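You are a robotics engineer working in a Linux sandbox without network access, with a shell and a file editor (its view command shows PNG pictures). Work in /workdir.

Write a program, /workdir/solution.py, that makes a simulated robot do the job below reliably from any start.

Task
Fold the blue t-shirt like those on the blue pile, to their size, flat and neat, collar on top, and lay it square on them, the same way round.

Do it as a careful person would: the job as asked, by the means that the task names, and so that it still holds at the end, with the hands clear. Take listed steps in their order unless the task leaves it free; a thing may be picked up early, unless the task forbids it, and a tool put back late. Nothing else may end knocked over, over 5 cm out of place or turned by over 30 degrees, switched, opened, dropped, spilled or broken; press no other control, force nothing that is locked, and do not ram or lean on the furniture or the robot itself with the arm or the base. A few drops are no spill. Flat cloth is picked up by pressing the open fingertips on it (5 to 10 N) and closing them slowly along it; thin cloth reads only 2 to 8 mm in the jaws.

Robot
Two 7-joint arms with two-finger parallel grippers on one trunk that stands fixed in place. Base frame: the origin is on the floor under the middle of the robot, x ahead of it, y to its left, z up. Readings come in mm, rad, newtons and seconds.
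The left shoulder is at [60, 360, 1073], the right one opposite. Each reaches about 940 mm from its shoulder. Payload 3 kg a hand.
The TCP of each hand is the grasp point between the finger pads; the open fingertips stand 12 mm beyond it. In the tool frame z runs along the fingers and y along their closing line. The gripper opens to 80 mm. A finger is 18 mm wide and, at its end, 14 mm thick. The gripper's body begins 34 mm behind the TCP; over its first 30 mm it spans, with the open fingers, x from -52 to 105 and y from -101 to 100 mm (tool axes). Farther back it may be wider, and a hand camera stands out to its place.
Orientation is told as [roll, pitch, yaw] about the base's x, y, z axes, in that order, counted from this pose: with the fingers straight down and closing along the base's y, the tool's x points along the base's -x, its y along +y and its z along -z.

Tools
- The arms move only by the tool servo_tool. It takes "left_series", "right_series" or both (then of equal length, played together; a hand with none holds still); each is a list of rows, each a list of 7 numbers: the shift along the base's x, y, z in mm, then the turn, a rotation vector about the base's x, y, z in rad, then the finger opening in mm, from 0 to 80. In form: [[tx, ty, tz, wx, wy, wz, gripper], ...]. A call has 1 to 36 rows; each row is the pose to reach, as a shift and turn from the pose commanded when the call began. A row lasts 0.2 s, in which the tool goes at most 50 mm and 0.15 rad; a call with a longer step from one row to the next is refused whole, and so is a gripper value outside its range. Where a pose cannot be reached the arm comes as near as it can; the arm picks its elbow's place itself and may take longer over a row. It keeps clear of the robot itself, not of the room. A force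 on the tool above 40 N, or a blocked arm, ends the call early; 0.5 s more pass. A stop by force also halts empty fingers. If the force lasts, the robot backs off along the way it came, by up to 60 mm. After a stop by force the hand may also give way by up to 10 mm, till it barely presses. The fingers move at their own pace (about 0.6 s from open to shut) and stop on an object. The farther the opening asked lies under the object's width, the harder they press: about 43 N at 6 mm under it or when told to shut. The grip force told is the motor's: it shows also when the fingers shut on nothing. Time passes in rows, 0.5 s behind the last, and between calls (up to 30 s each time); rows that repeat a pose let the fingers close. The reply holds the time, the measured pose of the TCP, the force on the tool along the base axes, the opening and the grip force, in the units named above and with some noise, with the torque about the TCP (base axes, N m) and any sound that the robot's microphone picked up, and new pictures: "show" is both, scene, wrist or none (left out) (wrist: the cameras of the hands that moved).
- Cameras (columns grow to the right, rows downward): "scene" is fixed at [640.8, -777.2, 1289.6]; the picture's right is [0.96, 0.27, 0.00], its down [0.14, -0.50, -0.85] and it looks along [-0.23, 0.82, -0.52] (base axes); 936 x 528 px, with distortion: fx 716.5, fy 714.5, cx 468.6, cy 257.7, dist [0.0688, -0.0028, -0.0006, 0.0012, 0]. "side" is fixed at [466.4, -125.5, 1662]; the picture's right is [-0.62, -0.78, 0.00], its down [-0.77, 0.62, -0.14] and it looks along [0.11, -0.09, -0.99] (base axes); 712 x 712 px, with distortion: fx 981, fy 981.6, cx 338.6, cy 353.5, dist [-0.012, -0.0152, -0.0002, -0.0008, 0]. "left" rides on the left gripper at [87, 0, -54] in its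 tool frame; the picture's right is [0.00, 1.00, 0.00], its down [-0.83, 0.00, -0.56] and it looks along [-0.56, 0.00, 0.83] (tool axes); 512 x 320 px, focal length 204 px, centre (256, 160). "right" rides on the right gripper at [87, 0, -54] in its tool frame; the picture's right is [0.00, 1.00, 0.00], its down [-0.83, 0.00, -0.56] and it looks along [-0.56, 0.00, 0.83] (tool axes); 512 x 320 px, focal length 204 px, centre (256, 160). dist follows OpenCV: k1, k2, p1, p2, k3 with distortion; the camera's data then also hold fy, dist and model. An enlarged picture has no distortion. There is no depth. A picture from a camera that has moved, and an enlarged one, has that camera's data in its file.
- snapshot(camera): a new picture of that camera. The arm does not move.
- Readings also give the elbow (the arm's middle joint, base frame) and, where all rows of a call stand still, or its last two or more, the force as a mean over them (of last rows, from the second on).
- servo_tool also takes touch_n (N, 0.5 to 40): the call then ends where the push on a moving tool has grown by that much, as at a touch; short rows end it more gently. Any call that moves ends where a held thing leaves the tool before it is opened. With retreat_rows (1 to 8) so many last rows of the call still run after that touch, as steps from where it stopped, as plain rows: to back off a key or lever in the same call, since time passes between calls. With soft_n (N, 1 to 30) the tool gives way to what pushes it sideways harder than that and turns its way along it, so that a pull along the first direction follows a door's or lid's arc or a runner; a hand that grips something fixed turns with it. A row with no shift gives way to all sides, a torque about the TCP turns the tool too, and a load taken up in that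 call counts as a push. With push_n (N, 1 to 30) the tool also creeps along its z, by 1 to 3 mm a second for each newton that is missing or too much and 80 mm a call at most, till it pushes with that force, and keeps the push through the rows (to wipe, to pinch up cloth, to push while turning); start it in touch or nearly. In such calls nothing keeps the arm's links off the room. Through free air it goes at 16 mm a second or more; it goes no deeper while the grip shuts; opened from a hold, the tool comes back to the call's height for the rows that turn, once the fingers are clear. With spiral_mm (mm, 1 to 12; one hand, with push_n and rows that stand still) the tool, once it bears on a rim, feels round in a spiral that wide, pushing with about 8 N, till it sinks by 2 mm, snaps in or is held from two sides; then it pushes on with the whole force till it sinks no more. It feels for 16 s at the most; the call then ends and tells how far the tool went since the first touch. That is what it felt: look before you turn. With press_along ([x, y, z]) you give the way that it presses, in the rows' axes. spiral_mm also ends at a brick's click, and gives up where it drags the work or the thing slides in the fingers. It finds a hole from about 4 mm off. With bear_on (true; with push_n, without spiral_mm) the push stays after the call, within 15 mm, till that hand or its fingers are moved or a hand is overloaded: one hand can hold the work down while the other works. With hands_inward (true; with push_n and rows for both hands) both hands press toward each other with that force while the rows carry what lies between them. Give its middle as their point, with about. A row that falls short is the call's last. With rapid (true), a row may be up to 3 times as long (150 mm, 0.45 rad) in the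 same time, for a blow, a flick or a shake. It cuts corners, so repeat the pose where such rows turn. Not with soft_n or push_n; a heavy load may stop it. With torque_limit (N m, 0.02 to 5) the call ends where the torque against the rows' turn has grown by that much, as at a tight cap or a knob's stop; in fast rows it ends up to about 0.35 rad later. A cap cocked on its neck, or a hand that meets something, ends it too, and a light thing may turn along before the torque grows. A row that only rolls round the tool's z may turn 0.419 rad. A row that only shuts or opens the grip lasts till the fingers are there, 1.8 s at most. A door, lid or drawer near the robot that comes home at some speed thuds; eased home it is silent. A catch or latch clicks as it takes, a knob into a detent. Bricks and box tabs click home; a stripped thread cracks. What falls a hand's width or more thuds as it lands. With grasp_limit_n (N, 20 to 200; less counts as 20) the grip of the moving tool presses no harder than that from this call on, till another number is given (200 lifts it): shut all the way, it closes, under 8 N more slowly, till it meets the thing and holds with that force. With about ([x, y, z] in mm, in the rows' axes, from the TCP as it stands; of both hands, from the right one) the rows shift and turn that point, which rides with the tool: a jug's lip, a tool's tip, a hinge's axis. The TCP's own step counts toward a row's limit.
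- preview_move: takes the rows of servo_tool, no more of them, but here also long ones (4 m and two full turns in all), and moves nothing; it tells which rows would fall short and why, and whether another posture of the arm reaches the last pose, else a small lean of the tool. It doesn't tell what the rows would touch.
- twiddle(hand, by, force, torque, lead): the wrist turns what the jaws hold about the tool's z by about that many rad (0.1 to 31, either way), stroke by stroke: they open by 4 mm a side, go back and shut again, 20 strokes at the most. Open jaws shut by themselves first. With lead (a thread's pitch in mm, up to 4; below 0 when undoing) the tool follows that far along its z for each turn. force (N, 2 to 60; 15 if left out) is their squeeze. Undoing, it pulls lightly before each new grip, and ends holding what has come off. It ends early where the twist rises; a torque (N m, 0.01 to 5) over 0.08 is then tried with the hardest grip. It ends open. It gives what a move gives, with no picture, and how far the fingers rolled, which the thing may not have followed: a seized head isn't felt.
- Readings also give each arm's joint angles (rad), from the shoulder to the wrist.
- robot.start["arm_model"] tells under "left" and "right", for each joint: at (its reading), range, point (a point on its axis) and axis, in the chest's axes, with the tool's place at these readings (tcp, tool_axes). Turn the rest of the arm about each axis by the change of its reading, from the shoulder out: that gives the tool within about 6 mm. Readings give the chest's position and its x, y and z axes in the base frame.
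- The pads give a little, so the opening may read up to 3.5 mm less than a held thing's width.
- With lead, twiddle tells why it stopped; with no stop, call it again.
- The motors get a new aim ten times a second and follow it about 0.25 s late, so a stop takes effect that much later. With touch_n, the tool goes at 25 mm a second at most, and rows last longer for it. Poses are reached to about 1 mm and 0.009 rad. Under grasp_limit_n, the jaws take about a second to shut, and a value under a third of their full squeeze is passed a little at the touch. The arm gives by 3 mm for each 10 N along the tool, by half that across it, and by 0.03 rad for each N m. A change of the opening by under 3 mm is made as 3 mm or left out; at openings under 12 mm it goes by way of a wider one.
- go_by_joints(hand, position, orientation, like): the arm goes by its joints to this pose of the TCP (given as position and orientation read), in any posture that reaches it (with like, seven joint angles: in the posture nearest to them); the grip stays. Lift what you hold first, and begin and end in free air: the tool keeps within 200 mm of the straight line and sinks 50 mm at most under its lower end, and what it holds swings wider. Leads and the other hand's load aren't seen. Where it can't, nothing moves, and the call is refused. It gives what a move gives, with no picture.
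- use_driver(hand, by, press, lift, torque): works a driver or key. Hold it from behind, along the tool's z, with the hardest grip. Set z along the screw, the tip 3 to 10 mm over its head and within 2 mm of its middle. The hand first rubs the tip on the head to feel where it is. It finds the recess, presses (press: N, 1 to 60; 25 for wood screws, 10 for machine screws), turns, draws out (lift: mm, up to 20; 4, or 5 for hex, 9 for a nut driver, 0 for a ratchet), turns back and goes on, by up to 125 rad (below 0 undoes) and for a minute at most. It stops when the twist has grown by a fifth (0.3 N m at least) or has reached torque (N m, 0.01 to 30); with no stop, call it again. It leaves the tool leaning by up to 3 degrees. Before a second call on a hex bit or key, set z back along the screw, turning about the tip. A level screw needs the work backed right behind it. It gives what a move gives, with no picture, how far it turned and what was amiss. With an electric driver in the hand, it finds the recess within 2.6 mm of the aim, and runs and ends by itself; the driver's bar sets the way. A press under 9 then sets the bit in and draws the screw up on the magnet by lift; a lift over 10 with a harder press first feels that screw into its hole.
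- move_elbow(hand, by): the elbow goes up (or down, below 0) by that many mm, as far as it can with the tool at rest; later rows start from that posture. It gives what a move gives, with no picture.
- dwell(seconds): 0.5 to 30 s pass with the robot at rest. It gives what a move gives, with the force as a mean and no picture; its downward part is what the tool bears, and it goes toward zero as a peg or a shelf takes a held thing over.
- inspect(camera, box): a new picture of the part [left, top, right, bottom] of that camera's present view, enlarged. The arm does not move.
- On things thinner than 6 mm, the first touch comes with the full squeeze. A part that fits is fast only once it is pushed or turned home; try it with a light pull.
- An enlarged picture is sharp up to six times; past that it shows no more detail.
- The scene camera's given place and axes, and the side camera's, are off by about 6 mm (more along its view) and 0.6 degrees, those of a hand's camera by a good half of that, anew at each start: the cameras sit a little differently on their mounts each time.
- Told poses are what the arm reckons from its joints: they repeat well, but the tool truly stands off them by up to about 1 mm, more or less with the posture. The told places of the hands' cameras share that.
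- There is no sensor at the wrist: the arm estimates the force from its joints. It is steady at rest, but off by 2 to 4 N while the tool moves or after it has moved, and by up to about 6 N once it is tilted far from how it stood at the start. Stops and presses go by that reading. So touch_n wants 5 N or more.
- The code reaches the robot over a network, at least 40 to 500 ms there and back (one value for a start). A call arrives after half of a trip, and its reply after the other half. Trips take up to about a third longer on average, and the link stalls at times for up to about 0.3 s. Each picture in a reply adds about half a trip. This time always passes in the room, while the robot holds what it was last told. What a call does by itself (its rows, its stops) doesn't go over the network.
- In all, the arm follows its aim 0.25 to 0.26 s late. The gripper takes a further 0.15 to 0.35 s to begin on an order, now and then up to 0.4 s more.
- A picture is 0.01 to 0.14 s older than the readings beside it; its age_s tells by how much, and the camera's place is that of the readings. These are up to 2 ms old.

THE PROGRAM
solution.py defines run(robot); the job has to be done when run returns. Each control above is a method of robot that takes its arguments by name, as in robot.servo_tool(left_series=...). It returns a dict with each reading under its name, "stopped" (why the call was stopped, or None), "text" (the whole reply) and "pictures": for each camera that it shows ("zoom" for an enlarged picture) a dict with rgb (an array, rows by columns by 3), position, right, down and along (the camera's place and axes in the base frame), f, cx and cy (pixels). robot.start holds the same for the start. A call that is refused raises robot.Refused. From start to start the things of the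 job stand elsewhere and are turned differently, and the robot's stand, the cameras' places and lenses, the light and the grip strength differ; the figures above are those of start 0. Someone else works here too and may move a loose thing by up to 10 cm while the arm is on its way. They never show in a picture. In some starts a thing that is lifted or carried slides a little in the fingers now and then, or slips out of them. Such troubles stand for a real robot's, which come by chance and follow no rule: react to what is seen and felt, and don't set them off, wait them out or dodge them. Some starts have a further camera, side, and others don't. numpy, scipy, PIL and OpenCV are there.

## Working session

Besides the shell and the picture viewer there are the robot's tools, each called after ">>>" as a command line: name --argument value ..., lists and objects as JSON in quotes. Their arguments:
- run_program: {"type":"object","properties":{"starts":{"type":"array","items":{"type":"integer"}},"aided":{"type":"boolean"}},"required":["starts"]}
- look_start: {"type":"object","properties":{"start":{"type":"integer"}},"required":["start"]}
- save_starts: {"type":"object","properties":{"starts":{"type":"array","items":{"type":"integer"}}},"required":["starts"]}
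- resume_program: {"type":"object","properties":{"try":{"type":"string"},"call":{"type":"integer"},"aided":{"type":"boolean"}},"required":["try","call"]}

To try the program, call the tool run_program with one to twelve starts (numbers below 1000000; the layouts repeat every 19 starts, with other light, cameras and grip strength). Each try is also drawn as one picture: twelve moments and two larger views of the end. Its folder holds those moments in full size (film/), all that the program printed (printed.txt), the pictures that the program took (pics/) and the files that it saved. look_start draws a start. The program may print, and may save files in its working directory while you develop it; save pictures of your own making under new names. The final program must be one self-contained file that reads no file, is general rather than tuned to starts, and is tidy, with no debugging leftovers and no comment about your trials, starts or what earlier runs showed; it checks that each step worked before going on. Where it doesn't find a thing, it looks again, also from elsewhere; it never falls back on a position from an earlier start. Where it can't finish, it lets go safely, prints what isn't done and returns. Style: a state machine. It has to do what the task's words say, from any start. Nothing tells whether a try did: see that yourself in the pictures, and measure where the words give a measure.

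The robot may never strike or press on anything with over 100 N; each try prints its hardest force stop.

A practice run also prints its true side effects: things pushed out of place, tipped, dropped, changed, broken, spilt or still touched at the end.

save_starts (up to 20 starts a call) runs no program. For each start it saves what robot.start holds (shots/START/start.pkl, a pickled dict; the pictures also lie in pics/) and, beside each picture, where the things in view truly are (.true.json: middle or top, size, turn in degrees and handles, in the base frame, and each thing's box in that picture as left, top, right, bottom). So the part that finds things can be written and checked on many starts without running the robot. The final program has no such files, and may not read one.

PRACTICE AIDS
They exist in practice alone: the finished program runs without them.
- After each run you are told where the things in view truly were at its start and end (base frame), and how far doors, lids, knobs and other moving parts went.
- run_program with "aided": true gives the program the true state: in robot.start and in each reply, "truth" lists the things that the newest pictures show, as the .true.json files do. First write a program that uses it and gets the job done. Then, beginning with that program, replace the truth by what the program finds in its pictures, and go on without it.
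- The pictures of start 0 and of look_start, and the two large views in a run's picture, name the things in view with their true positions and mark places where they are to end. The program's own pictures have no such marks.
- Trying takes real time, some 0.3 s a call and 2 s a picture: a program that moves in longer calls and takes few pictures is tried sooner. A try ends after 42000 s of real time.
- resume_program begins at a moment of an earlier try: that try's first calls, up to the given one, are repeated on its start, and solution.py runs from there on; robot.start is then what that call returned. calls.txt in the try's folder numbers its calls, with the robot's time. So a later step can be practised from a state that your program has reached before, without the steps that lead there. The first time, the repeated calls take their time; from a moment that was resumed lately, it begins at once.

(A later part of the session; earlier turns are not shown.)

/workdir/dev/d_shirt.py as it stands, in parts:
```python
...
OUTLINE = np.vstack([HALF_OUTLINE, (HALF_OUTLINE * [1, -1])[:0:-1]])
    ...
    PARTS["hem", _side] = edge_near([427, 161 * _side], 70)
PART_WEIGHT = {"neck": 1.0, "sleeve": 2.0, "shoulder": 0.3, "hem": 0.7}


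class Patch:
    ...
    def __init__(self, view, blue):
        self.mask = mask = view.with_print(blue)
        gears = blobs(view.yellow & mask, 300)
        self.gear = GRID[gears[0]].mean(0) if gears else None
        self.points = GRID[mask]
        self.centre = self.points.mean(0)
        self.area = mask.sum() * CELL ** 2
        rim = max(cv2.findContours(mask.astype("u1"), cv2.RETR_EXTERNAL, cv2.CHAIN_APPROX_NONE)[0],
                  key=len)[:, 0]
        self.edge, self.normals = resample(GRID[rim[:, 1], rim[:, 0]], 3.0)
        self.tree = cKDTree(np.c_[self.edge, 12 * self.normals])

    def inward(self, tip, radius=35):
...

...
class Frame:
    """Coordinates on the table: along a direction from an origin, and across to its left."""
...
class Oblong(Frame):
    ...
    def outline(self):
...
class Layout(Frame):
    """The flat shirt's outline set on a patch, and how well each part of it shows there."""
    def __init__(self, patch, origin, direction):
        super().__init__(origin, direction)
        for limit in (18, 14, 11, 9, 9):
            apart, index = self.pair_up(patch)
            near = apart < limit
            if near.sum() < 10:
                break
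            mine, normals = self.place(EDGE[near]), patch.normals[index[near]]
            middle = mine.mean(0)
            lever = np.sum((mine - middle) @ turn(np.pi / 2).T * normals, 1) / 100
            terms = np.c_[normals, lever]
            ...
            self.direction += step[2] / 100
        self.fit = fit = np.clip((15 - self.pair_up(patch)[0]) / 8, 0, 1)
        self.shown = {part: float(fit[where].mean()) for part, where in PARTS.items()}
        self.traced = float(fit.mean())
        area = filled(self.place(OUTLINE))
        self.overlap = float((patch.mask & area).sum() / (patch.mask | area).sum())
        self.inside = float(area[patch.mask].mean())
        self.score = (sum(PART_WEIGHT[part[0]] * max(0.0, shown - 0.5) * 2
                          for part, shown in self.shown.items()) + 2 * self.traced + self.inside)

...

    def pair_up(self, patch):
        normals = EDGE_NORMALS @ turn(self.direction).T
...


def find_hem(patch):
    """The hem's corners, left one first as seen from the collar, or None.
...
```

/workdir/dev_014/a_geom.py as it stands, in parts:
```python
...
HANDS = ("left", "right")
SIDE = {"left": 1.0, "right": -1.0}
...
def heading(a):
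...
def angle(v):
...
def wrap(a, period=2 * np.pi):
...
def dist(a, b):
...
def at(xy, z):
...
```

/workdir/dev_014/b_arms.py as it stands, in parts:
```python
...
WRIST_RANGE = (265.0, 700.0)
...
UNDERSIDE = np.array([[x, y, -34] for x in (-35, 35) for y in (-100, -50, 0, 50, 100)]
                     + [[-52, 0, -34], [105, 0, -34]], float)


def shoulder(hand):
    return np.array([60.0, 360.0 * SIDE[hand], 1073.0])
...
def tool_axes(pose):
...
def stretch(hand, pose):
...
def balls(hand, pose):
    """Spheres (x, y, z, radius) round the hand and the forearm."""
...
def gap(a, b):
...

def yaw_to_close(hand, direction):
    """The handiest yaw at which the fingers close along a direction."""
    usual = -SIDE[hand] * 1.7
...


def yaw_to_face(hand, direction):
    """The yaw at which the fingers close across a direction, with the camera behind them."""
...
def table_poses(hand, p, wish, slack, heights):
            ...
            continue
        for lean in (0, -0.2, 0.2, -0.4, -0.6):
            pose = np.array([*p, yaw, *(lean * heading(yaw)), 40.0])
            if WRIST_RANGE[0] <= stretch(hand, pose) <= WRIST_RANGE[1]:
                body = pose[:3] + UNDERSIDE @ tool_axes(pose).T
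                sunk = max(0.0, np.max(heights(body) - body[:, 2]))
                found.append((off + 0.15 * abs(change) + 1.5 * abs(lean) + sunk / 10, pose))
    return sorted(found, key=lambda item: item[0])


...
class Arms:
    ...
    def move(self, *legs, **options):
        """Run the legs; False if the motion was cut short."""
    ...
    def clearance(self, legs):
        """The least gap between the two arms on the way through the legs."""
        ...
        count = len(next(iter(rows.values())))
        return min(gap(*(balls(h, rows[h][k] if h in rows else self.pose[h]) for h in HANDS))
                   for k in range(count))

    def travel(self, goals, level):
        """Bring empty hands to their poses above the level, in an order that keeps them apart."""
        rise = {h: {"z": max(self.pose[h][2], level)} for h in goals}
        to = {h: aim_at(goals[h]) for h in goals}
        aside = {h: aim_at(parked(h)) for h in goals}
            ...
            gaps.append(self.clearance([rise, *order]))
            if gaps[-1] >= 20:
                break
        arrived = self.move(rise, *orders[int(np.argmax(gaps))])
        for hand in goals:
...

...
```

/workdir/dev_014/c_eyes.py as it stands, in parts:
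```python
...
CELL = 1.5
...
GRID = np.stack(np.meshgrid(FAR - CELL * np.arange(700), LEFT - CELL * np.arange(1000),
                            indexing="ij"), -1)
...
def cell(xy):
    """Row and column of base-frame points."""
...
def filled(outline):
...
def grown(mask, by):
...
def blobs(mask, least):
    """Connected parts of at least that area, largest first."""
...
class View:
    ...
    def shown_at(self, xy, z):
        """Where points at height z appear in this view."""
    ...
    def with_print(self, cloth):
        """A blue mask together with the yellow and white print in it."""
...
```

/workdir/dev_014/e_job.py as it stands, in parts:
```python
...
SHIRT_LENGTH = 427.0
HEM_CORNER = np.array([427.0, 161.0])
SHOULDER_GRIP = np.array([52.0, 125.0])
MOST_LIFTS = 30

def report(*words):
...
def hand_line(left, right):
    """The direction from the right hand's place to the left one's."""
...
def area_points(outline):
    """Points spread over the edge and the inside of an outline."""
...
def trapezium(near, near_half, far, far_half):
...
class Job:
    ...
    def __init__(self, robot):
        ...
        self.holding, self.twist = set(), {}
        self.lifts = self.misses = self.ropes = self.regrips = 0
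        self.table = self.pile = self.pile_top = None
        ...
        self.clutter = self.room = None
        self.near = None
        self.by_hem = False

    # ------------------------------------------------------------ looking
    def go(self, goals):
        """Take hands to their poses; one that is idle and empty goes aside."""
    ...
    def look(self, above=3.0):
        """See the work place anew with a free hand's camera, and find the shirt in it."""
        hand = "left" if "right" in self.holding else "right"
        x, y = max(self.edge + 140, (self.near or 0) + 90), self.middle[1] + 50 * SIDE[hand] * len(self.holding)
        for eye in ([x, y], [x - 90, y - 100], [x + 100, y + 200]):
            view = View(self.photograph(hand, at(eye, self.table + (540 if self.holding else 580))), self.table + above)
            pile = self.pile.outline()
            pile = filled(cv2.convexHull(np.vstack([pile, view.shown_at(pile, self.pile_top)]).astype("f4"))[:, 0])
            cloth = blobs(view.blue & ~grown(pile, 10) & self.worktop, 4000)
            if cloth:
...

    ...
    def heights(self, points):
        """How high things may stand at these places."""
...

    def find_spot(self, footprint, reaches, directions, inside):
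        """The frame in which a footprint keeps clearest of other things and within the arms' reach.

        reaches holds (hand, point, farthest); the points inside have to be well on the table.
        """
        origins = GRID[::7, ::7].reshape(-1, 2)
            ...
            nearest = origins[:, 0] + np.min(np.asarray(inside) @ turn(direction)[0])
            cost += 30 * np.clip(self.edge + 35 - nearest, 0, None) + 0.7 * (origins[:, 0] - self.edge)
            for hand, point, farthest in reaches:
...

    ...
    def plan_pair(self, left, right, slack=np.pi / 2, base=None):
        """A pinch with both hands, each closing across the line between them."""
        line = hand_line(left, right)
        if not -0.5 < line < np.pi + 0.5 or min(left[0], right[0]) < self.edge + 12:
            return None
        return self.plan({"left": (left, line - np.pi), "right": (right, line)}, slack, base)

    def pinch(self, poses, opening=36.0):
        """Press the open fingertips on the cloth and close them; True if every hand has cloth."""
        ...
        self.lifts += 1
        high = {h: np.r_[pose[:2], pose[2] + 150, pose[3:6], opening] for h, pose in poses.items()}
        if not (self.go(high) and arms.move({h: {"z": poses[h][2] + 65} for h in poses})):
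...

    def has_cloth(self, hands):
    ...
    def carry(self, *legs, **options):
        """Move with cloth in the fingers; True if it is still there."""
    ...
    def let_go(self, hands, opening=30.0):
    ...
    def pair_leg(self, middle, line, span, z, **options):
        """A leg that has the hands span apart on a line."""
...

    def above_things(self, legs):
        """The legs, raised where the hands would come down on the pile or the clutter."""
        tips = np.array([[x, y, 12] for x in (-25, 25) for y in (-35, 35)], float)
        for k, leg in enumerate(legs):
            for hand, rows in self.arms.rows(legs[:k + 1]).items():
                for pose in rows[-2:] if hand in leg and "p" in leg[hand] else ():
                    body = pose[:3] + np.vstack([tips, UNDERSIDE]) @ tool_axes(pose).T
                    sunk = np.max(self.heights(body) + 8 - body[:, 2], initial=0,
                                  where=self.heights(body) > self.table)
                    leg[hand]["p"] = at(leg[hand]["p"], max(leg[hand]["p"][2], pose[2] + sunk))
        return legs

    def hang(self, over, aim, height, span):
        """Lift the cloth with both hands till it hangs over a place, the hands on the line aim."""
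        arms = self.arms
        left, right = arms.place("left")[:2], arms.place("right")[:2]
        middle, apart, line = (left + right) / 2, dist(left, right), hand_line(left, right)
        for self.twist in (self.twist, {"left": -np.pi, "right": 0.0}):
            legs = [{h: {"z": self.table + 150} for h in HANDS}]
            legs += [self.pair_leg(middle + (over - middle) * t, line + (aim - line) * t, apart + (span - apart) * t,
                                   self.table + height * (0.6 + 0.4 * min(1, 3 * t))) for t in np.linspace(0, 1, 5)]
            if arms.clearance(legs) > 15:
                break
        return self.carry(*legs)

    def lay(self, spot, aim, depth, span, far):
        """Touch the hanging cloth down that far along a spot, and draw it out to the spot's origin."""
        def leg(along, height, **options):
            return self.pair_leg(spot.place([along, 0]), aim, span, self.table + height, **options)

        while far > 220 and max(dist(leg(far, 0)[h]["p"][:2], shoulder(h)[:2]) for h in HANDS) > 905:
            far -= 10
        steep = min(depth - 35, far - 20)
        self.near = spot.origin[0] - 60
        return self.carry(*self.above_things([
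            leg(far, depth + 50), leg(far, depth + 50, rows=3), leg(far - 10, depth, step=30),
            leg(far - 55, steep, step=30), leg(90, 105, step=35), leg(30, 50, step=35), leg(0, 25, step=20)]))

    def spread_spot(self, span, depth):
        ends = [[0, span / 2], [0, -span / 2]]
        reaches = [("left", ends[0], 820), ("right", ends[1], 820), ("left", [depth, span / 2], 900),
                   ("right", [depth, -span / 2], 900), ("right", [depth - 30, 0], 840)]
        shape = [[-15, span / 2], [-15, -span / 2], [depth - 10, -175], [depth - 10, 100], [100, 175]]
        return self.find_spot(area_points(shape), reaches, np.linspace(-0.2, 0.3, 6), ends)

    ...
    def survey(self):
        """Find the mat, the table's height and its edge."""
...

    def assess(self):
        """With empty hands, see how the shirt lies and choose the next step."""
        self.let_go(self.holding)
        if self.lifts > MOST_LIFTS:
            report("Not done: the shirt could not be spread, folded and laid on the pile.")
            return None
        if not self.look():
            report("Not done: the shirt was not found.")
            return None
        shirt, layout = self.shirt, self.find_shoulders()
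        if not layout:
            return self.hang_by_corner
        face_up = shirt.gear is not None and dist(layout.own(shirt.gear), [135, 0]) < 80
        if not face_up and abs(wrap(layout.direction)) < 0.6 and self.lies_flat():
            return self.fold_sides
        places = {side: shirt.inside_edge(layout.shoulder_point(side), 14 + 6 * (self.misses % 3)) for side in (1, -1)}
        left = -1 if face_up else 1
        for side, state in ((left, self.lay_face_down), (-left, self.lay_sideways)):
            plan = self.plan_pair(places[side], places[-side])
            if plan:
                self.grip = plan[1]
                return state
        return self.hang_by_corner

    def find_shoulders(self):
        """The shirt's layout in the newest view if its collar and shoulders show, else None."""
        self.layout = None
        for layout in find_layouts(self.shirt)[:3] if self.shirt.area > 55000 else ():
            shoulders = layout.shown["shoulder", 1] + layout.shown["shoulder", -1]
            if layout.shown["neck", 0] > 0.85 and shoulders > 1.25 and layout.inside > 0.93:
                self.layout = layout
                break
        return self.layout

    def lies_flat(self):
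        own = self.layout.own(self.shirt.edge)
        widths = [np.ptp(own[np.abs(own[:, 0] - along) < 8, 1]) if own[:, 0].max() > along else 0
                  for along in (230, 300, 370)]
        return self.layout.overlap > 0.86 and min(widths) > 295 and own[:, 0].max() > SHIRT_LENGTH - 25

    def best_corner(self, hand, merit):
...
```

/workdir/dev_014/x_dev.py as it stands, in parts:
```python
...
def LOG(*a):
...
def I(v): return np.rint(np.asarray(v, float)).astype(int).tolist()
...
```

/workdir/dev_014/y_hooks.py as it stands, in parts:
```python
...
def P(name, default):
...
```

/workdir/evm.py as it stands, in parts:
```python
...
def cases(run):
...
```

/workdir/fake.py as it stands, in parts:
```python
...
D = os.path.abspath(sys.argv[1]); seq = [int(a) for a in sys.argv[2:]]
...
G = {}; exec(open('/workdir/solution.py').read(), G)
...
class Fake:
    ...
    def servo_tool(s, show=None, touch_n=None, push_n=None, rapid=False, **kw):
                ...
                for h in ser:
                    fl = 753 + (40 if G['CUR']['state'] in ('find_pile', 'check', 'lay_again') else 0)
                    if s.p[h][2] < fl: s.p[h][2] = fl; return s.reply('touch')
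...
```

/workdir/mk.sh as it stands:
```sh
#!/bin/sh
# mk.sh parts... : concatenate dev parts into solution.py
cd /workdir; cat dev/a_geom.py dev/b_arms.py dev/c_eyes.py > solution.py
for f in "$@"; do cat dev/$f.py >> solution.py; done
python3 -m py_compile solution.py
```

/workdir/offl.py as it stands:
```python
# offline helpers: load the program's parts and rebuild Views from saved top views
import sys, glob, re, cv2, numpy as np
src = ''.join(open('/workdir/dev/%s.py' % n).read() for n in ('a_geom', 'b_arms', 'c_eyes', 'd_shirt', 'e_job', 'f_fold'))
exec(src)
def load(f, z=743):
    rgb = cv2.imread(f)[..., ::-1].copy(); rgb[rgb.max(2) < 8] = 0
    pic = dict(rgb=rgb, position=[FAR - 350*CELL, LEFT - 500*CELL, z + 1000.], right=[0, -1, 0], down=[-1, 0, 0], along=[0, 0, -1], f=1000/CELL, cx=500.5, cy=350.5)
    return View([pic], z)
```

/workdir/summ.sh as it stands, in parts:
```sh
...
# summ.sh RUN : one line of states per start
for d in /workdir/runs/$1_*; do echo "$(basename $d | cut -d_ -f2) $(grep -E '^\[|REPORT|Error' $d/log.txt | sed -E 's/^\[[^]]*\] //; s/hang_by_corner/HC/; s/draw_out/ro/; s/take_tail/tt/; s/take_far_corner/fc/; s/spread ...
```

View /workdir/v/a.jpg

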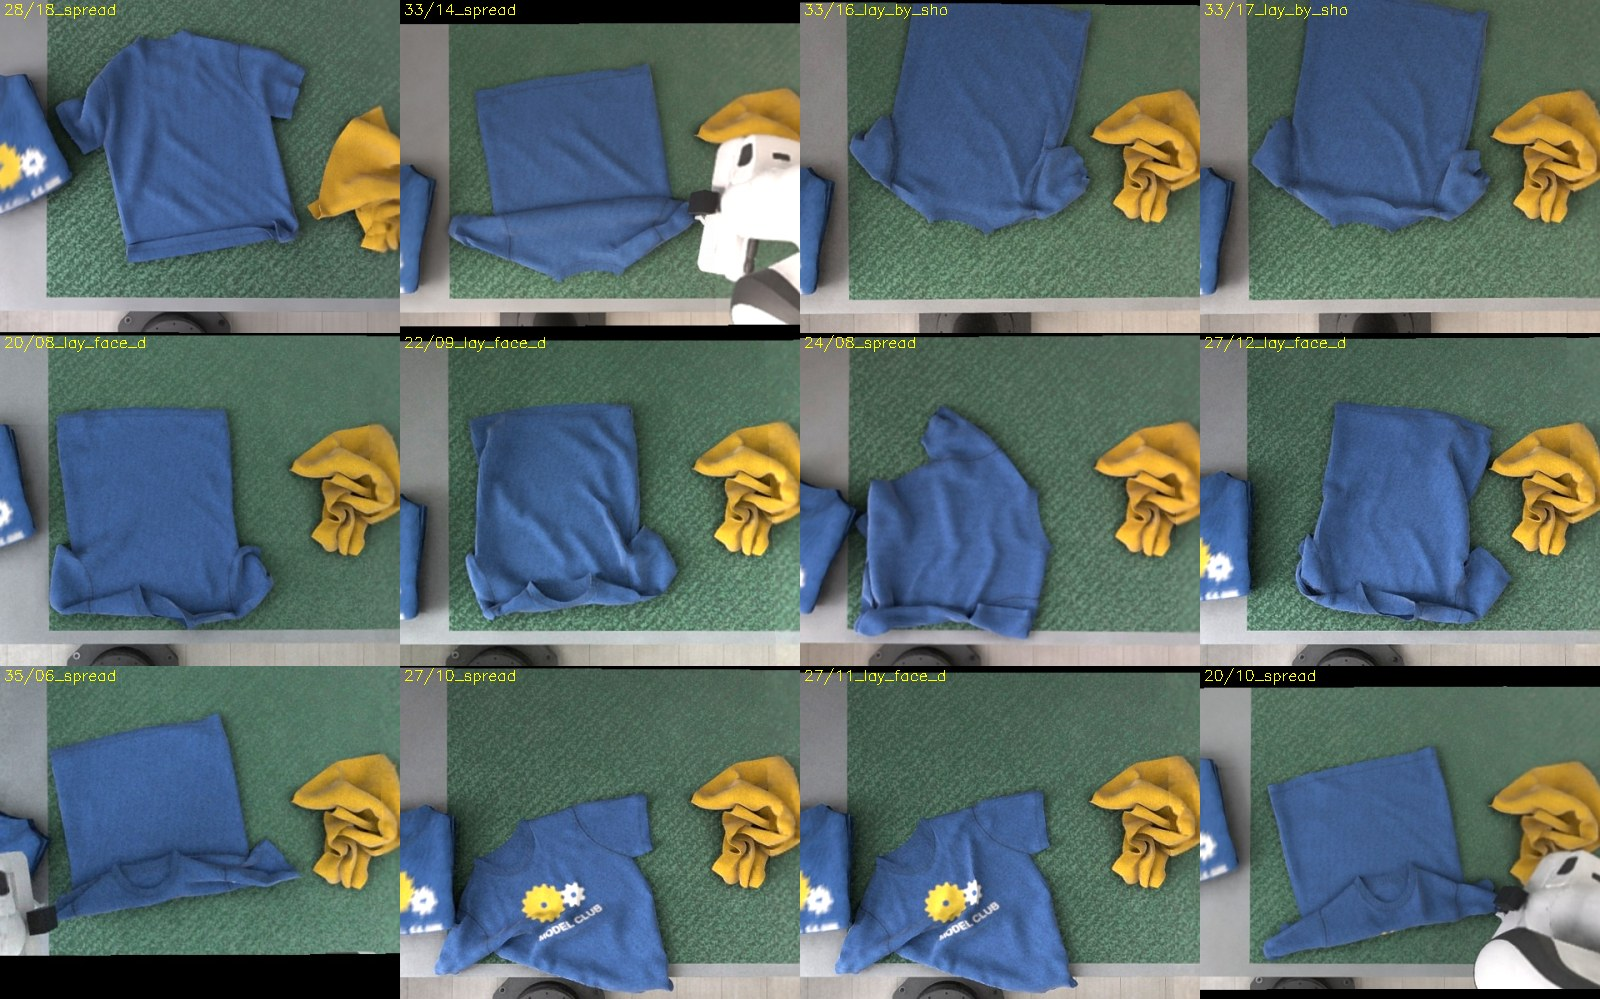

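```bash
cd /workdir && python3 - <<'E'
import re
# ---- arms
s=open('dev/b_arms.py').read()
s=s.replace('''                     + [[-52, 0, -34], [105, 0, -34]], float)
''','''                     + [[-52, 0, -34], [105, 0, -34]], float)
FINGERTIPS = np.array([[x, y, 12] for x in (-9, 9) for y in (-30, 30)], float)
SIDESTEPS = np.array([[30, 0], [-30, 0], [0, 30], [0, -30]]) @ np.eye(2, 7)
''')
s=s.replace('''def yaw_to_close(''','''def arms_gap(poses):
    return gap(*(balls(h, poses[h]) for h in HANDS))


def sunk(pose, points, heights):
    """How far the lowest of these points of the hand lies under the things there."""
    placed = pose[:3] + points @ tool_axes(pose).T
    return max(0.0, np.max(heights(placed) - placed[:, 2]))


def yaw_to_close(''')
s=s.replace('''        for lean in (0, -0.2, 0.2, -0.4, -0.6):
            pose = np.array([*p, yaw, *(lean * heading(yaw)), 40.0])
            if WRIST_RANGE[0] <= stretch(hand, pose) <= WRIST_RANGE[1]:
                body = pose[:3] + UNDERSIDE @ tool_axes(pose).T
                sunk = max(0.0, np.max(heights(body) - body[:, 2]))
                found.append((off + 0.15 * abs(change) + 1.5 * abs(lean) + sunk / 10, pose))
''','''        for lean in (0, -0.2, 0.2, -0.4, -0.6, -0.7):
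            pose = np.array([*p, yaw, *(lean * heading(yaw)), 40.0])
            if WRIST_RANGE[0] <= stretch(hand, pose) <= WRIST_RANGE[1]:
                deep = sunk(pose, np.vstack([UNDERSIDE, FINGERTIPS]), heights)
                if deep < 20:
                    found.append((off + 0.15 * abs(change) + 1.5 * abs(lean) + deep / 10, pose))
''')
s=s.replace('''        return min(gap(*(balls(h, rows[h][k] if h in rows else self.pose[h]) for h in HANDS))
                   for k in range(count))
''','''        return min(arms_gap({**self.pose, **{h: rows[h][k] for h in rows}}) for k in range(count))
''')
s=s.replace('''        rise = {h: {"z": max(self.pose[h][2], level)} for h in goals}
''','''        clear = {h: self.pose[h].copy() for h in HANDS}
        for hand in goals:
            clear[hand][2] = max(clear[hand][2], level)
        for _ in range(8):
            if arms_gap(clear) < 35:
                clear = max(({**clear, h: clear[h] + step} for h in goals for step in SIDESTEPS), key=arms_gap)
        rise = {h: {"p": clear[h][:3]} for h in goals}
''')
s=s.replace('''            if gaps[-1] >= 20:
                break
''','''            if gaps[-1] >= min(20, arms_gap(self.pose) - 3):
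                break
''')
open('dev/b_arms.py','w').write(s)

# ---- shirt
s=open('dev/d_shirt.py').read()
s=s.replace('''        self.mask = mask = view.with_print(blue)
''','''        self.mask = mask = view.with_print(blue)
        self.ink = GRID[ndi.binary_erosion(mask, iterations=4) & ~view.blue]
''')
i=s.index('        self.score = (sum('); j=s.index('    def pair_up')
s=s[:i]+'\n'+s[j:]
s=s.replace('''        self.traced = float(fit.mean())
''','').replace('self.fit = fit = np.clip','fit = np.clip').replace('''PART_WEIGHT = {"neck": 1.0, "sleeve": 2.0, "shoulder": 0.3, "hem": 0.7}
''','')
open('dev/d_shirt.py','w').write(s)

# ---- job
s=open('dev/e_job.py').read()
s=s.replace('''HEM_CORNER = np.array([427.0, 161.0])
SHOULDER_GRIP = np.array([52.0, 125.0])
''','''NEAREST = 250.0  # cloth hangs no nearer to the robot than this
''')
s=s.replace('self.lifts = self.misses = self.ropes = self.regrips = 0','self.lifts = self.misses = self.ropes = self.spreads = self.hem_lays = 0')
s=s.replace('''        self.near = None
        self.by_hem = False
''','''        self.pile_moved = False
''')
s=s.replace('''        x, y = max(self.edge + 140, (self.near or 0) + 90), self.middle[1] + 50 * SIDE[hand] * len(self.holding)
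''','''        x, y = max(self.edge + 120, 390), self.middle[1] + 50 * SIDE[hand] * len(self.holding)
''')
s=s.replace('''            pile = self.pile.outline()
            pile = filled(cv2.convexHull(np.vstack([pile, view.shown_at(pile, self.pile_top)]).astype("f4"))[:, 0])
''','''            top = view.shown_at(self.pile.outline(), self.pile_top)
            pile = filled(cv2.convexHull(np.vstack([self.pile.outline(), top]).astype("f4"))[:, 0])
            self.pile_moved = not self.holding and (view.green | view.grey)[filled(top)].mean() > 0.2
''')
s=s.replace('def find_spot(self, footprint, reaches, directions, inside):','def find_spot(self, footprint, reaches, directions, inside, least=0.0):')
s=s.replace('''the points inside have to be well on the table.
''','''the points inside have to be well on the table,
        and at least that far ahead of the robot.
''')
s=s.replace('np.clip(self.edge + 35 - nearest, 0, None)','np.clip(max(self.edge + 35, least) - nearest, 0, None)')
s=s.replace('''        if not -0.5 < line < np.pi + 0.5 or min(left[0], right[0]) < self.edge + 12:
            return None
        return self.plan({"left": (left, line - np.pi), "right": (right, line)}, slack, base)
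''','''        if not -0.5 < line < np.pi + 0.2 or min(left[0], right[0]) < self.edge + 12:
            return None
        plan = self.plan({"left": (left, line - np.pi), "right": (right, line)}, slack, base)
        lifted = plan and {h: pose + 110 * np.eye(7)[2] for h, pose in plan[1].items()}
        return plan if plan and arms_gap(lifted) > 5 else None
''')
s=s.replace("pose[2] + 150, pose[3:6], opening]","pose[2] + 110, pose[3:6], opening]")
i=s.index('    def above_things'); j=s.index('    def spread_spot')
s=s[:i]+'''    def above_things(self, legs):
        """The legs, raised where the hands would come down on the table, the pile or the clutter."""
        for k, leg in enumerate(legs):
            for hand, rows in self.arms.rows(legs[:k + 1]).items():
                for pose in rows[-2:] if hand in leg and "p" in leg[hand] else ():
                    deep = sunk(pose - 8 * np.eye(7)[2], np.vstack([FINGERTIPS * [2, 1, 1], UNDERSIDE]), self.heights)
                    leg[hand]["p"] = at(leg[hand]["p"], max(leg[hand]["p"][2], pose[2] + deep if deep else 0))
        return legs

    def span(self):
        return dist(self.arms.place("left")[:2], self.arms.place("right")[:2])

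    def hang(self, over, aim, height, span):
        """Lift the cloth with both hands till it hangs over a place, the hands on the line aim."""
        arms = self.arms
        left, right = arms.place("left")[:2], arms.place("right")[:2]
        middle, apart, line = (left + right) / 2, dist(left, right), hand_line(left, right)
        ways = []
        for twist in (self.twist, {"left": -np.pi, "right": 0.0}):
            for rise in ([0.6, 0.9, 1, 1, 1], [0.25, 0.35, 0.55, 0.85, 1], [0.2, 0.2, 0.25, 0.4, 1]):
                self.twist = twist
                legs = [{h: {"z": self.table + 100} for h in HANDS}]
                for t, part in zip(np.linspace(0, 1, 5), rise):
                    legs.append(self.pair_leg(middle + (over - middle) * t, line + (aim - line) * t,
                                              apart + (span - apart) * t, self.table + height * part))
                    for h in HANDS:
                        legs[-1][h]["lean"] = arms.pose[h][4:6] * min(1.0, 2 - 2 * part)
                ways.append((min(arms.clearance(legs), 20), legs, twist))
        clear, legs, self.twist = max(ways, key=lambda way: way[0])
        return clear > -10 and self.carry(*legs)

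    def lay(self, spot, aim, depth, span, far):
        """Touch the hanging cloth down that far along a spot, and draw it out to the spot's origin."""
        def leg(along, height, **options):
            return self.pair_leg(spot.place([along, 0]), aim, span, self.table + height, **options)

        while far > 220 and max(dist(leg(far, 0)[h]["p"][:2], shoulder(h)[:2]) for h in HANDS) > 905:
            far -= 10
        steep = min(depth - 35, far - 20)
        return self.carry(*self.above_things([
            leg(far, depth + 50), leg(far, depth + 50, rows=3), leg(far - 10, depth, step=30),
            leg(far - 55, steep, step=30), leg(90, 105, step=35), leg(30, 50, step=35), leg(0, 25, step=20)]))

'''+s[j:]
s=s.replace('''("left", [depth, span / 2], 900),
                   ("right", [depth, -span / 2], 900), ("right", [depth - 30, 0], 840)]''','''("left", [depth, span / 2], 900),
                   ("right", [depth, -span / 2], 900), ("left", [330, 145], 870), ("right", [330, -145], 870)]''')
s=s.replace("[depth - 10, -175], [depth - 10, 100], [100, 175]]","[100, -175], [depth, -175], [depth, 175], [100, 175]]")
i=s.index('    def assess(self)')
s=s[:i]+'''    def assess(self):
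        """With empty hands, see how the shirt lies and choose the next step."""
        self.let_go(self.holding)
        if self.lifts > MOST_LIFTS:
            report("Not done: the shirt could not be spread, folded and laid on the pile.")
            return None
        if not self.look():
            report("Not done: the shirt was not found.")
            return None
        if self.pile_moved:
            self.lifts += 1
            return self.find_pile
        hem = find_hem(self.shirt)
        state = hem is not None and self.choose_by_hem(hem)
        if not state and self.shirt.area > 60000 and self.spreads < 3:
            state = self.choose_pair()
        return state or self.hang_by_corner

    def choose_by_hem(self, hem):
        """The next step for a shirt whose hem shows, or None."""
        shirt = self.shirt
        direction = angle(hem[0] - hem[1]) - np.pi / 2
        frame = Frame(hem.mean(0) - SHIRT_LENGTH * heading(direction), direction)
        self.layout = Layout(shirt, frame.origin, frame.direction)
        if shirt.gear is None and abs(wrap(direction)) < 0.6 and self.lies_flat():
            return self.fold_sides
        if self.hem_lays > 3:
            return None
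        lettering = np.all(np.abs(frame.own(shirt.ink) - [205, 0]) < [22, 70], axis=1).sum() * CELL ** 2
        face_up = shirt.gear is not None and dist(frame.own(shirt.gear), [135, 0]) < 55 and lettering > 120
        places = [tip + (P("hem", 24) + 8 * (self.misses % 3)) * shirt.inward(tip) for tip in hem[::-1 if face_up else 1]]
        for order, state in ((1, self.lay_by_hem), (-1, self.lay_sideways)):
            plan = self.plan_pair(*places[::order])
            if plan:
                self.grip = plan[1]
                return state
        return None

    def lies_flat(self):
        own = self.layout.own(self.shirt.edge)
        widths = [np.ptp(own[np.abs(own[:, 0] - along) < 8, 1]) if own[:, 0].min() < along else 0
                  for along in (230, 300, 370)]
        sleeves = own[own[:, 0] < 190, 1]
        return (self.layout.overlap > 0.86 and min(widths) > 290 and self.layout.shown["neck", 0] > 0.6
                and min(sleeves.max(), -sleeves.min()) > 195)

    def corner_places(self):
        """(worth, tip, place to pinch) for the corners of the shirt that lie well on the table."""
        found = []
        for sharpness, tip in self.shirt.corners():
            place = tip + (26 + 14 * (self.misses % 3)) * self.shirt.inward(tip)
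            if place[0] > self.edge + 15:
                found.append((sharpness - max(0.0, 40 - self.room[cell(place)]) / 15, tip, place))
        return found

    def choose_pair(self):
        """A corner that hung lowest is a true one; with the one farthest from it, it opens the shirt."""
        corners = self.corner_places()
        pairs = [(a[0] + b[0] + max(a[1][0], b[1][0]) / 120 + dist(a[1], b[1]) / 150, a[2], b[2])
                 for a in corners for b in corners
                 if dist(a[1], b[1]) > 260 and max(a[1][0], b[1][0]) > self.shirt.centre[0] + 40]
        for _, left, right in sorted(pairs, key=lambda pair: -pair[0])[:8]:
            plan = self.plan_pair(left, right)
            if plan:
                self.grip = plan[1]
                return self.spread
        return None

    def best_corner(self, hand, merit):
        """Poses for pinching the corner of most merit that the hand can get at."""
        best = (-np.inf, None)
        for worth, tip, place in self.corner_places():
            if all(dist(tip, self.arms.place(h)[:2]) > 140 for h in self.holding):
                plan = self.plan({hand: (place, yaw_to_face(hand, place - tip))})
                if plan:
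                    best = max(best, (worth + merit(tip) - 0.03 * plan[0], plan[1]), key=lambda item: item[0])
        return best[1]

    def hang_by_corner(self):
        """Begin anew from a corner in the right hand."""
        self.ropes = 2 if self.shirt.area < 60000 else 1 + self.lifts % 2
        self.spreads = self.hem_lays = 0
        self.grip = self.best_corner("right", lambda tip: 0.0)
        return self.draw_out

    def draw_out(self):
        """Hang the shirt from the right hand and draw it out on the table like a rope."""
        if not (self.grip and self.pinch(self.grip, 44)):
            self.lifts += not self.grip
            return self.assess
        self.ropes -= 1
        reaches = [("right", [410, 0], 850), ("left", [410, 0], 790), ("right", [0, 0], 780)]
        spot = self.find_spot(trapezium(-30, 50, 440, 100), reaches, np.linspace(0.5, 1.3, 9), [[-20, 50]])

        def leg(along, height, **options):
            return {"right": {"p": at(spot.place([along, 0]), self.table + height), "yaw": spot.direction,
                              "lean": (0, 0)}, **options}

        if not self.carry({"right": {"z": self.table + 400}}, leg(410, 570), leg(410, 570, rows=2), leg(380, 490),
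                          leg(0, 130, step=35)):
            return self.recover
        self.twist["right"] = 0.0
        return self.take_tail

    def take_tail(self):
        """Take the drawn-out shirt by its other end, which is a true corner."""
        if not self.look():
            return self.recover
        held = self.arms.place("right")[:2]
        if self.ropes <= 0:
            self.grip = self.best_corner("left", lambda tip: dist(tip, held) / 150)
            return self.spread
        self.carry({"right": {"z": self.table + 60}})
        self.let_go(["right"], 60)
        self.grip = self.best_corner("right", lambda tip: dist(tip, held) / 150)
        return self.draw_out

    def spread(self):
        """Stretch the shirt between two of its corners and lay it out toward the robot."""
        if not self.grip:
            return self.recover
        if not self.pinch(self.grip, 44):
            self.let_go(self.grip, 44)
            return self.take_tail if self.holding and self.misses < 3 else self.recover
        self.spreads += 1
        spot = self.spread_spot(450, 330)
        over, aim = spot.place([230, 0]), spot.direction + np.pi / 2
        if not self.hang(over, aim, 500, np.clip(self.span(), 240, 440)):
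            return self.recover
        self.arms.move(self.pair_leg(over, aim, 470, self.table + 500, step=20), touch_n=6)
        span = self.span() - 20
        depth = 330 if span > 400 else 430
        spot = self.spread_spot(span, depth)
        laid = self.has_cloth(HANDS) and self.lay(spot, spot.direction + np.pi / 2, depth, span, depth + 30)
        return self.assess if laid else self.recover

    def recover(self):
        """After a slip or a stop, put the shirt down on the free part of the mat."""
        kept = [h for h in ("right", "left") if h in self.holding and self.has_cloth([h])][:1]
        self.let_go(self.holding - set(kept), 60)
        self.lifts += 1
        for hand in kept:
            self.go({})
            spot = self.find_spot(trapezium(0, 130, 300, 130), [(hand, [230, 0], 800)], [0.0], [[0, 0]])
            self.arms.move({hand: {"z": self.table + 560}}, {hand: {"p": at(spot.place([230, 0]), self.table + 560)}},
                           {hand: {"p": at(spot.place([70, 0]), self.table + 110)}})
        return self.assess

    def lay_by_hem(self):
        """Hang the shirt by its hem and draw it out away from the robot, face down."""
        if not self.pinch(self.grip, 34):
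            return self.assess
        self.hem_lays += 1
        span = P("span", 284)
        length = SHIRT_LENGTH - 17
        reaches = [(h, [length, span / 2 * SIDE[h]], 900) for h in HANDS]
        spot = self.find_spot(area_points(OUTLINE), reaches, np.linspace(-0.4, 0.4, 9), [[50, 70], [50, -70]], NEAREST + 160)
        aim, first = spot.direction + np.pi / 2, max(-130.0, NEAREST - spot.origin[0])

        def leg(along, height, **options):
            return self.pair_leg(spot.place([along, 0]), aim, span, self.table + height, **options)

        laid = self.hang(spot.place([130, 0]), aim, 500, span) and self.carry(*self.above_things([
            leg(first, 500), leg(first, 500, rows=3), leg(first + 10, 410, step=30), leg(first + 170, 325, step=30),
            leg(length - 50, 62, step=30), leg(length, 22, step=20)]))
        return self.assess if laid else self.recover

    def lay_sideways(self):
        """Lay the hem's corners one behind the other, so that the hands can change places."""
        if not self.pinch(self.grip, 34):
            return self.assess
        self.hem_lays += 1
        span = 284
        ends = [[0, span / 2], [0, -span / 2]]
        reaches = [(h, end, 860) for h in HANDS for end in ends]
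        spot = self.find_spot(trapezium(-60, 170, 300, 160), reaches, np.linspace(-0.5, -0.2, 4) - np.pi / 2, ends)
        aim = spot.direction + np.pi / 2
        laid = self.hang(spot.place([200, 0]), aim, 470, span) and self.lay(spot, aim, 410, span, 320)
        return self.assess if laid else self.recover
'''
open('dev/e_job.py','w').write(s)

s=open('dev/y_hooks.py').read()
i=s.index('    def find_shoulders'); j=s.index('    def find_spot')
s=s[:i]+'''    def choose_by_hem(s, hem):
        n = super().choose_by_hem(hem); L = s.layout
        LOG('   hem', I(hem), 'iou %.2f' % L.overlap, I(L.origin), '%.2f' % wrap(L.direction), ' '.join('%s%+d:%.1f' % (p[0][:2], p[1], v) for p, v in L.shown.items()))
        return n
'''+s[j:]
open('dev/y_hooks.py','w').write(s)
E
sed -i 's/s\/take_far_corner\/fc\/; //; s/s\/lay_face_down\/DOWN\//s\/lay_by_hem\/HEM\//' summ.sh
./mk.sh d_shirt e_job f_fold x_dev y_hooks && python3 fake.py runs/014_start25 3 4 5 7 6 6 2>&1 | cut -c1-200 | head -70
```

```text
[0/0 #0] survey
[2/16 #7] find_pile
   pile ([583, 287], '-61.3', [181, 212], '0.93') top 780 table 740 edge 292
   pile ([589, 289], '-61.5', [181, 213], '0.92') top 780 table 740 edge 292
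[3/29 #18] assess
   look 3 area 31 gear None None
[3/33 #22] find_pile
   pile ([583, 287], '-61.3', [181, 212], '0.93') top 780 table 740 edge 292
   pile ([589, 289], '-61.5', [181, 213], '0.92') top 780 table 740 edge 292
[4/46 #33] assess
   look 6 area 31 gear None None
[4/50 #37] find_pile
   pile ([583, 287], '-61.3', [181, 212], '0.93') top 780 table 740 edge 292
   pile ([589, 289], '-61.5', [181, 213], '0.92') top 780 table 740 edge 292
[5/63 #48] assess
   look 9 area 31 gear None None
[6/67 #52] find_pile
   pile ([583, 287], '-61.3', [181, 212], '0.93') top 780 table 740 edge 292
   pile ([589, 289], '-61.5', [181, 213], '0.92') top 780 table 740 edge 292
[6/79 #63] assess
   look 12 area 31 gear None None
[7/83 #67] find_pile
   pile ([583, 287], '-61.3', [181, 212], '0.93') top 780 table 740 edge 292
   pile ([589, 289], '-61.5', [181, 213], '0.92') top 780 table 740 edge 292
[8/96 #78] assess
   look 15 area 31 gear None None
[8/100 #82] find_pile
   pile ([583, 287], '-61.3', [181, 212], '0.93') top 780 table 740 edge 292
   pile ([589, 289], '-61.5', [181, 213], '0.92') top 780 table 740 edge 292
[9/113 #93] assess
   look 18 area 31 gear None None
[10/117 #97] find_pile
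   pile ([583, 287], '-61.3', [181, 212], '0.93') top 780 table 740 edge 292
   pile ([589, 289], '-61.5', [181, 213], '0.92') top 780 table 740 edge 292
[10/129 #108] assess
   look 21 area 31 gear None None
[11/133 #112] find_pile
   pile ([583, 287], '-61.3', [181, 212], '0.93') top 780 table 740 edge 292
   pile ([589, 289], '-61.5', [181, 213], '0.92') top 780 table 740 edge 292
[12/146 #123] assess
REPORT Not done: the shirt could not be spread, folded and laid on the pile.
```

```bash
cd /workdir && sed -i "s/fl = 753 + (40 if/fl = 753 + (9 if/" fake.py && python3 fake.py runs/014_start25 3 4 5 7 6 6 2>&1 | cut -c1-200 | head -70
cat > /tmp/pm.py <<'E'
exec(open('/workdir/evm.py').read().split("if __name__")[0])
seen=set()
for f,t,op,pile in cases('014'):
    d=f.split('/')[1]
    if d in seen: continue
    seen.add(d); f=glob.glob('runs/'+d+'/top_03*')[0]
    v=load(f); edge=float(re.search(r'edge (\d+)',open('runs/'+d+'/log.txt').read())[1])
    g=GRID[blobs(ndi.binary_closing(v.green,iterations=3),60000)[0]]; my=np.percentile(g[:,1],[.2,99.8]).mean()+130
    v.eye=np.array([edge+140,my,1320.])
    F=Frame(pile[0],pile[1]); w,l=pile[2]; o=F.place([[-l/2,-w/2],[l/2,-w/2],[l/2,w/2],[-l/2,w/2]])
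    print(d,[round((v.green|v.grey)[filled(v.shown_at(o+s,780))].mean(),2) for s in ([0,0],[30,0],[0,30],[0,-30],[-50,0])])
E
python3 /tmp/pm.py
```

```text
[0/0 #0] survey
[1/16 #7] find_pile
   pile ([583, 287], '-61.3', [181, 212], '0.93') top 780 table 740 edge 292
   pile ([590, 288], '-61.3', [193, 226], '0.92') top 749 table 740 edge 292
[2/31 #18] assess
   look 3 area 31 gear None None
[3/35 #22] hang_by_corner
[3/35 #22] draw_out
   pinch {'r': ([557, 16, 753], 3.0, [4.0, -0.0, -0.0], 0)}
   spot [384, -250] 0.90
[3/55 #28] take_tail
   look 4 area 26 gear None None
   let go {'r': ([384, -250, 800], 3.0)}
[3/62 #34] draw_out
   pinch {'r': ([435, -107, 753], 3.0, [4.0, -0.0, -0.0], 0)}
   spot [384, -250] 0.90
[4/85 #40] take_tail
   look 5 area 39 gear None None
[4/89 #44] spread
   pinch {'l': ([564, 79, 753], 3.0, [-1.3, 0.0, -0.0], 0)}
   spot [352, -62] 0.10
   spot [352, -62] 0.10
[4/108 #51] assess
   let go {'l': ([330, 162, 765], 3.0), 'r': ([374, -285, 775], 3.0)}
   look 6 area 64 gear None None
[5/114 #56] spread
   pinch {'l': ([354, 185, 753], 3.0, [-0.8, 0.0, -0.0], 0), 'r': ([580, -63, 753], 3.0, [2.3, -0.0, 0.0], 0)}
   spot [352, -62] 0.10
   spot [352, -62] 0.10
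[5/135 #64] assess
   let go {'l': ([330, 162, 765], 3.0), 'r': ([374, -285, 775], 3.0)}
   look 7 area 103 gear None None
   hem [[642, 95], [614, -219]] iou 0.71 [208, -23] -0.09 ne+0:0.0 sl+1:0.2 sh+1:0.0 he+1:1.0 sl-1:0.2 sh-1:0.0 he-1:1.0
[5/140 #69] lay_by_hem
   pinch {'l': ([624, 79, 753], 3.0, [-1.7, -0.0, -0.0], 0), 'r': ([599, -201, 753], 3.0, [1.5, -0.0, -0.2], 0)}
   spot [362, -51] 0.00
[6/163 #77] assess
   let go {'l': ([772, 91, 762], 3.0), 'r': ([772, -193, 762], 3.0)}
   look 8 area 103 gear None None
   hem [[642, 95], [614, -219]] iou 0.71 [208, -23] -0.09 ne+0:0.0 sl+1:0.2 sh+1:0.0 he+1:1.0 sl-1:0.2 sh-1:0.0 he-1:1.0
[6/169 #82] lay_by_hem
   pinch {'l': ([624, 79, 753], 3.0, [-1.7, -0.0, -0.0], 0), 'r': ([599, -201, 753], 3.0, [1.5, -0.0, -0.2], 0)}
   spot [362, -51] 0.00
[6/192 #90] assess
   let go {'l': ([772, 91, 762], 3.0), 'r': ([772, -193, 762], 3.0)}
   look 9 area 103 gear None None
   hem [[642, 95], [614, -219]] iou 0.71 [208, -23] -0.09 ne+0:0.0 sl+1:0.2 sh+1:0.0 he+1:1.0 sl-1:0.2 sh-1:0.0 he-1:1.0
[7/198 #95] lay_by_hem
   pinch {'l': ([624, 79, 753], 3.0, [-1.7, -0.0, -0.0], 0), 'r': ([599, -201, 753], 3.0, [1.5, -0.0, -0.2], 0)}
   spot [362, -51] 0.00
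[7/221 #103] assess
   let go {'l': ([772, 91, 762], 3.0), 'r': ([772, -193, 762], 3.0)}
REPORT Not done: the shirt could not be spread, folded and laid on the pile.

014_start19 [np.float64(0.21), np.float64(0.32), np.float64(0.35), np.float64(0.27), np.float64(0.29)]
014_start20 [np.float64(0.16), np.float64(0.27), np.float64(0.3), np.float64(0.24), np.float64(0.37)]
014_start21 [np.float64(0.14), np.float64(0.25), np.float64(0.25), np.float64(0.29), np.float64(0.37)]
014_start22 [np.float64(0.17), np.float64(0.29), np.float64(0.33), np.float64(0.2), np.float64(0.33)]
014_start24 [np.float64(0.12), np.float64(0.27), np.float64(0.28), np.float64(0.26), np.float64(0.36)]
014_start25 [np.float64(0.18), np.float64(0.28), np.float64(0.35), np.float64(0.23), np.float64(0.41)]
014_start27 [np.float64(0.14), np.float64(0.26), np.float64(0.28), np.float64(0.27), np.float64(0.33)]
014_start28 [np.float64(0.23), np.float64(0.31), np.float64(0.41), np.float64(0.24), np.float64(0.38)]
014_start31 [np.float64(0.19), np.float64(0.31), np.float64(0.33), np.float64(0.25), np.float64(0.37)]
014_start33 [np.float64(0.15), np.float64(0.29), np.float64(0.29), np.float64(0.27), np.float64(0.31)]
014_start35 [np.float64(0.16), np.float64(0.3), np.float64(0.33), np.float64(0.23), np.float64(0.35)]
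014_start37 [np.float64(0.17), np.float64(0.29), np.float64(0.32), np.float64(0.24), np.float64(0.31)]
```

```bash
cd /workdir && python3 - <<'E'
s=open('dev/e_job.py').read()
s=s.replace("(view.green | view.grey)[filled(top)].mean() > 0.2","grown(view.blue | view.yellow, 25)[filled(top)].mean() < 0.96")
open('dev/e_job.py','w').write(s)
E
./mk.sh d_shirt e_job f_fold x_dev y_hooks
cat > side.py <<'E'
import sys,re
src=open('/workdir/fake.py').read().split("G['MOST_LIFTS']")[0]
exec(src)
job=G['Job'](Fake()); C=G['CUR']; 
C['state']='survey'; job.survey()
log=open(D+'/log.txt').read(); m=re.findall(r"   pile \((\[.*?\]), '(.*?)', (\[.*?\])",log)[1]
p=G['Frame'](eval(m[0]),np.radians(float(m[1])+90)); O=G['Oblong']; pile=O.__new__(O); pile.width,pile.length=eval(m[2]); pile.direction=p.direction; pile.origin=p.place([-pile.length/2,0])
job.pile=pile; job.pile_top=780; C['state']='x'; job.look(); print(D[-7:],'edge',round(job.edge),'moved',job.pile_moved,end=' ')
sp=job.spread_spot(450,330); a,b=sp.place([330,143]),sp.place([330,-143]); pl=job.plan_pair(a,b)
print('hem',a.round(),b.round(),pl and round(pl[0],1),end=' | ')
rel=[]; lg=job.let_go
def stop(): pass
job.grip=pl[1]; n=job.lay_sideways(); L,R_=job.arms.place('left')[:2],job.arms.place('right')[:2]; job.let_go(G['HANDS']); job.go({})
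pl=job.plan_pair(R_,L); print(n.__name__,L.round(),R_.round(),pl and round(pl[0],1),end=' | ')
if pl:
    job.grip=pl[1]; n=job.lay_by_hem(); print(n.__name__,[np.round(job.arms.pose[h][[0,1,2]]).tolist()+np.round(job.arms.pose[h][3:6],1).tolist() for h in G['HANDS']],end='')
print(); q=[l for l in open('log.txt') if '??' in l]; print(''.join(q[:2]+q[-1:]),end='')
E
for d in runs/014_* runs/013_start{23,26,29,30,32,34,36}; do [ -d $d ] && python3 side.py $d 3 2>&1 | tail -4; done; ls -d runs/013*
```

```text
  File "/workdir/side.py", line 13, in <module>
    job.grip=pl[1]; n=job.lay_sideways(); L,R_=job.arms.place('left')[:2],job.arms.place('right')[:2]; job.let_go(G['HANDS']); job.go({})
             ~~^^^
TypeError: 'NoneType' object is not subscriptable
start20 edge 339 moved False hem [714. -66.] [ 714. -352.] 0.3 | assess [680. -69.] [402. -12.] 0.0 | assess [[772.0, -46.0, 768.0, -1.6, 0.2, -0.1], [772.0, -330.0, 762.0, 1.6, 0.0, 0.0]]
   ?? gap 8 [ 640. -265. 1210.] [ 362. -208. 1210.]
   ?? gap 9 [ 662. -157.  845.] [ 384. -100.  845.]
   ?? gap -4 [680. -69. 825.] [402. -12. 825.]
start21 edge 392 moved False hem [766.  82.] [ 766. -204.] 0.0 | recover [766.  82.] [ 766. -204.] None | 
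start22 edge 340 moved False hem [ 714. -118.] [ 714. -404.] 1.2 | assess [ 680. -163.] [ 402. -107.] 0.3 | assess [[772.0, -140.0, 795.0, -1.6, 0.5, -0.3], [772.0, -424.0, 762.0, 1.6, 0.0, 0.0]]
   ?? reach left [ 640. -359. 1210.] 716
   ?? reach left [ 636. -379. 1200.] 727
   ?? gap 9 [ 680. -163.  826.] [ 402. -107.  825.]
start24 edge 340 moved False hem [714. -66.] [ 714. -352.] 0.3 | assess [ 680. -100.] [402. -44.] 0.1 | assess [[772.0, -77.0, 771.0, -1.6, 0.3, -0.2], [772.0, -361.0, 762.0, 1.6, 0.0, 0.0]]
   ?? gap 7 [ 670. -149.  808.] [392. -93. 808.]
   ?? gap 5 [ 674. -130.  790.] [396. -73. 790.]
   ?? gap -2 [ 680. -100.  825.] [402. -44. 825.]
start25 edge 292 moved False hem [666. 114.] [ 695. -171.] 0.0 | assess [628.  47.] [349. 103.] 0.0 | assess [[772.0, 91.0, 762.0, -1.6, 0.0, 0.0], [772.0, -193.0, 762.0, 1.6, 0.0, 0.0]]
   ?? gap 8 [ 588. -149. 1210.] [ 310.  -93. 1210.]
   ?? gap 6 [628.  47. 825.] [349. 103. 825.]
   ?? gap 6 [628.  47. 825.] [349. 103. 825.]
start27 edge 338 moved False hem [703.  29.] [ 703. -257.] 0.3 | assess [670. -27.] [391.  30.] 0.0 | assess [[772.0, 7.0, 763.0, -1.6, 0.1, -0.0], [772.0, -277.0, 762.0, 1.6, 0.0, 0.0]]
   ?? gap 10 [ 630. -223. 1210.] [ 352. -166. 1210.]
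   ?? gap 8 [ 652. -115.  845.] [373. -58. 845.]
   ?? gap -3 [670. -27. 825.] [391.  30. 825.]
start28 edge 338 moved False hem [703. 124.] [ 703. -162.] 0.3 | assess [670.  78.] [391. 135.] 0.0 | assess [[772.0, 133.0, 762.0, -1.6, 0.0, 0.0], [772.0, -151.0, 762.0, 1.6, 0.0, 0.0]]
   ?? gap 7 [ 643.  -98. 1210.] [ 365.  -73. 1210.]
   ?? gap -9 [ 630. -118. 1210.] [ 352.  -61. 1210.]
   ?? gap 4 [670.  78. 850.] [381. 105. 850.]
  File "/workdir/side.py", line 13, in <module>
    job.grip=pl[1]; n=job.lay_sideways(); L,R_=job.arms.place('left')[:2],job.arms.place('right')[:2]; job.let_go(G['HANDS']); job.go({})
             ~~^^^
TypeError: 'NoneType' object is not subscriptable
start33 edge 240 moved False hem [666. 145.] [ 695. -139.] 0.0 | assess [575.  78.] [297. 135.] 0.3 | assess [[795.0, 112.0, 762.0, -1.7, 0.0, 0.0], [767.0, -170.0, 762.0, 1.5, 0.0, 0.0]]
  File "<string>", line 250, in move
  File "<string>", line 1165, in call
  File "<string>", line 29, in servo_tool
AssertionError: turn
start37 edge 285 moved False hem [666. 124.] [ 695. -160.] 0.0 | assess [628.  68.] [349. 124.] 0.0 | assess [[772.0, 91.0, 762.0, -1.6, 0.0, 0.0], [772.0, -193.0, 762.0, 1.6, 0.0, 0.0]]
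   ?? gap 4 [ 588. -128. 1210.] [ 310.  -72. 1210.]
   ?? gap 9 [628.  68. 805.] [349. 124. 805.]
   ?? gap 5 [628.  68. 825.] [349. 124. 825.]
runs/013_start19
runs/013_start20
runs/013_start22
runs/013_start24
runs/013_start28
runs/013_start31
runs/013_start33
runs/013_start35
```

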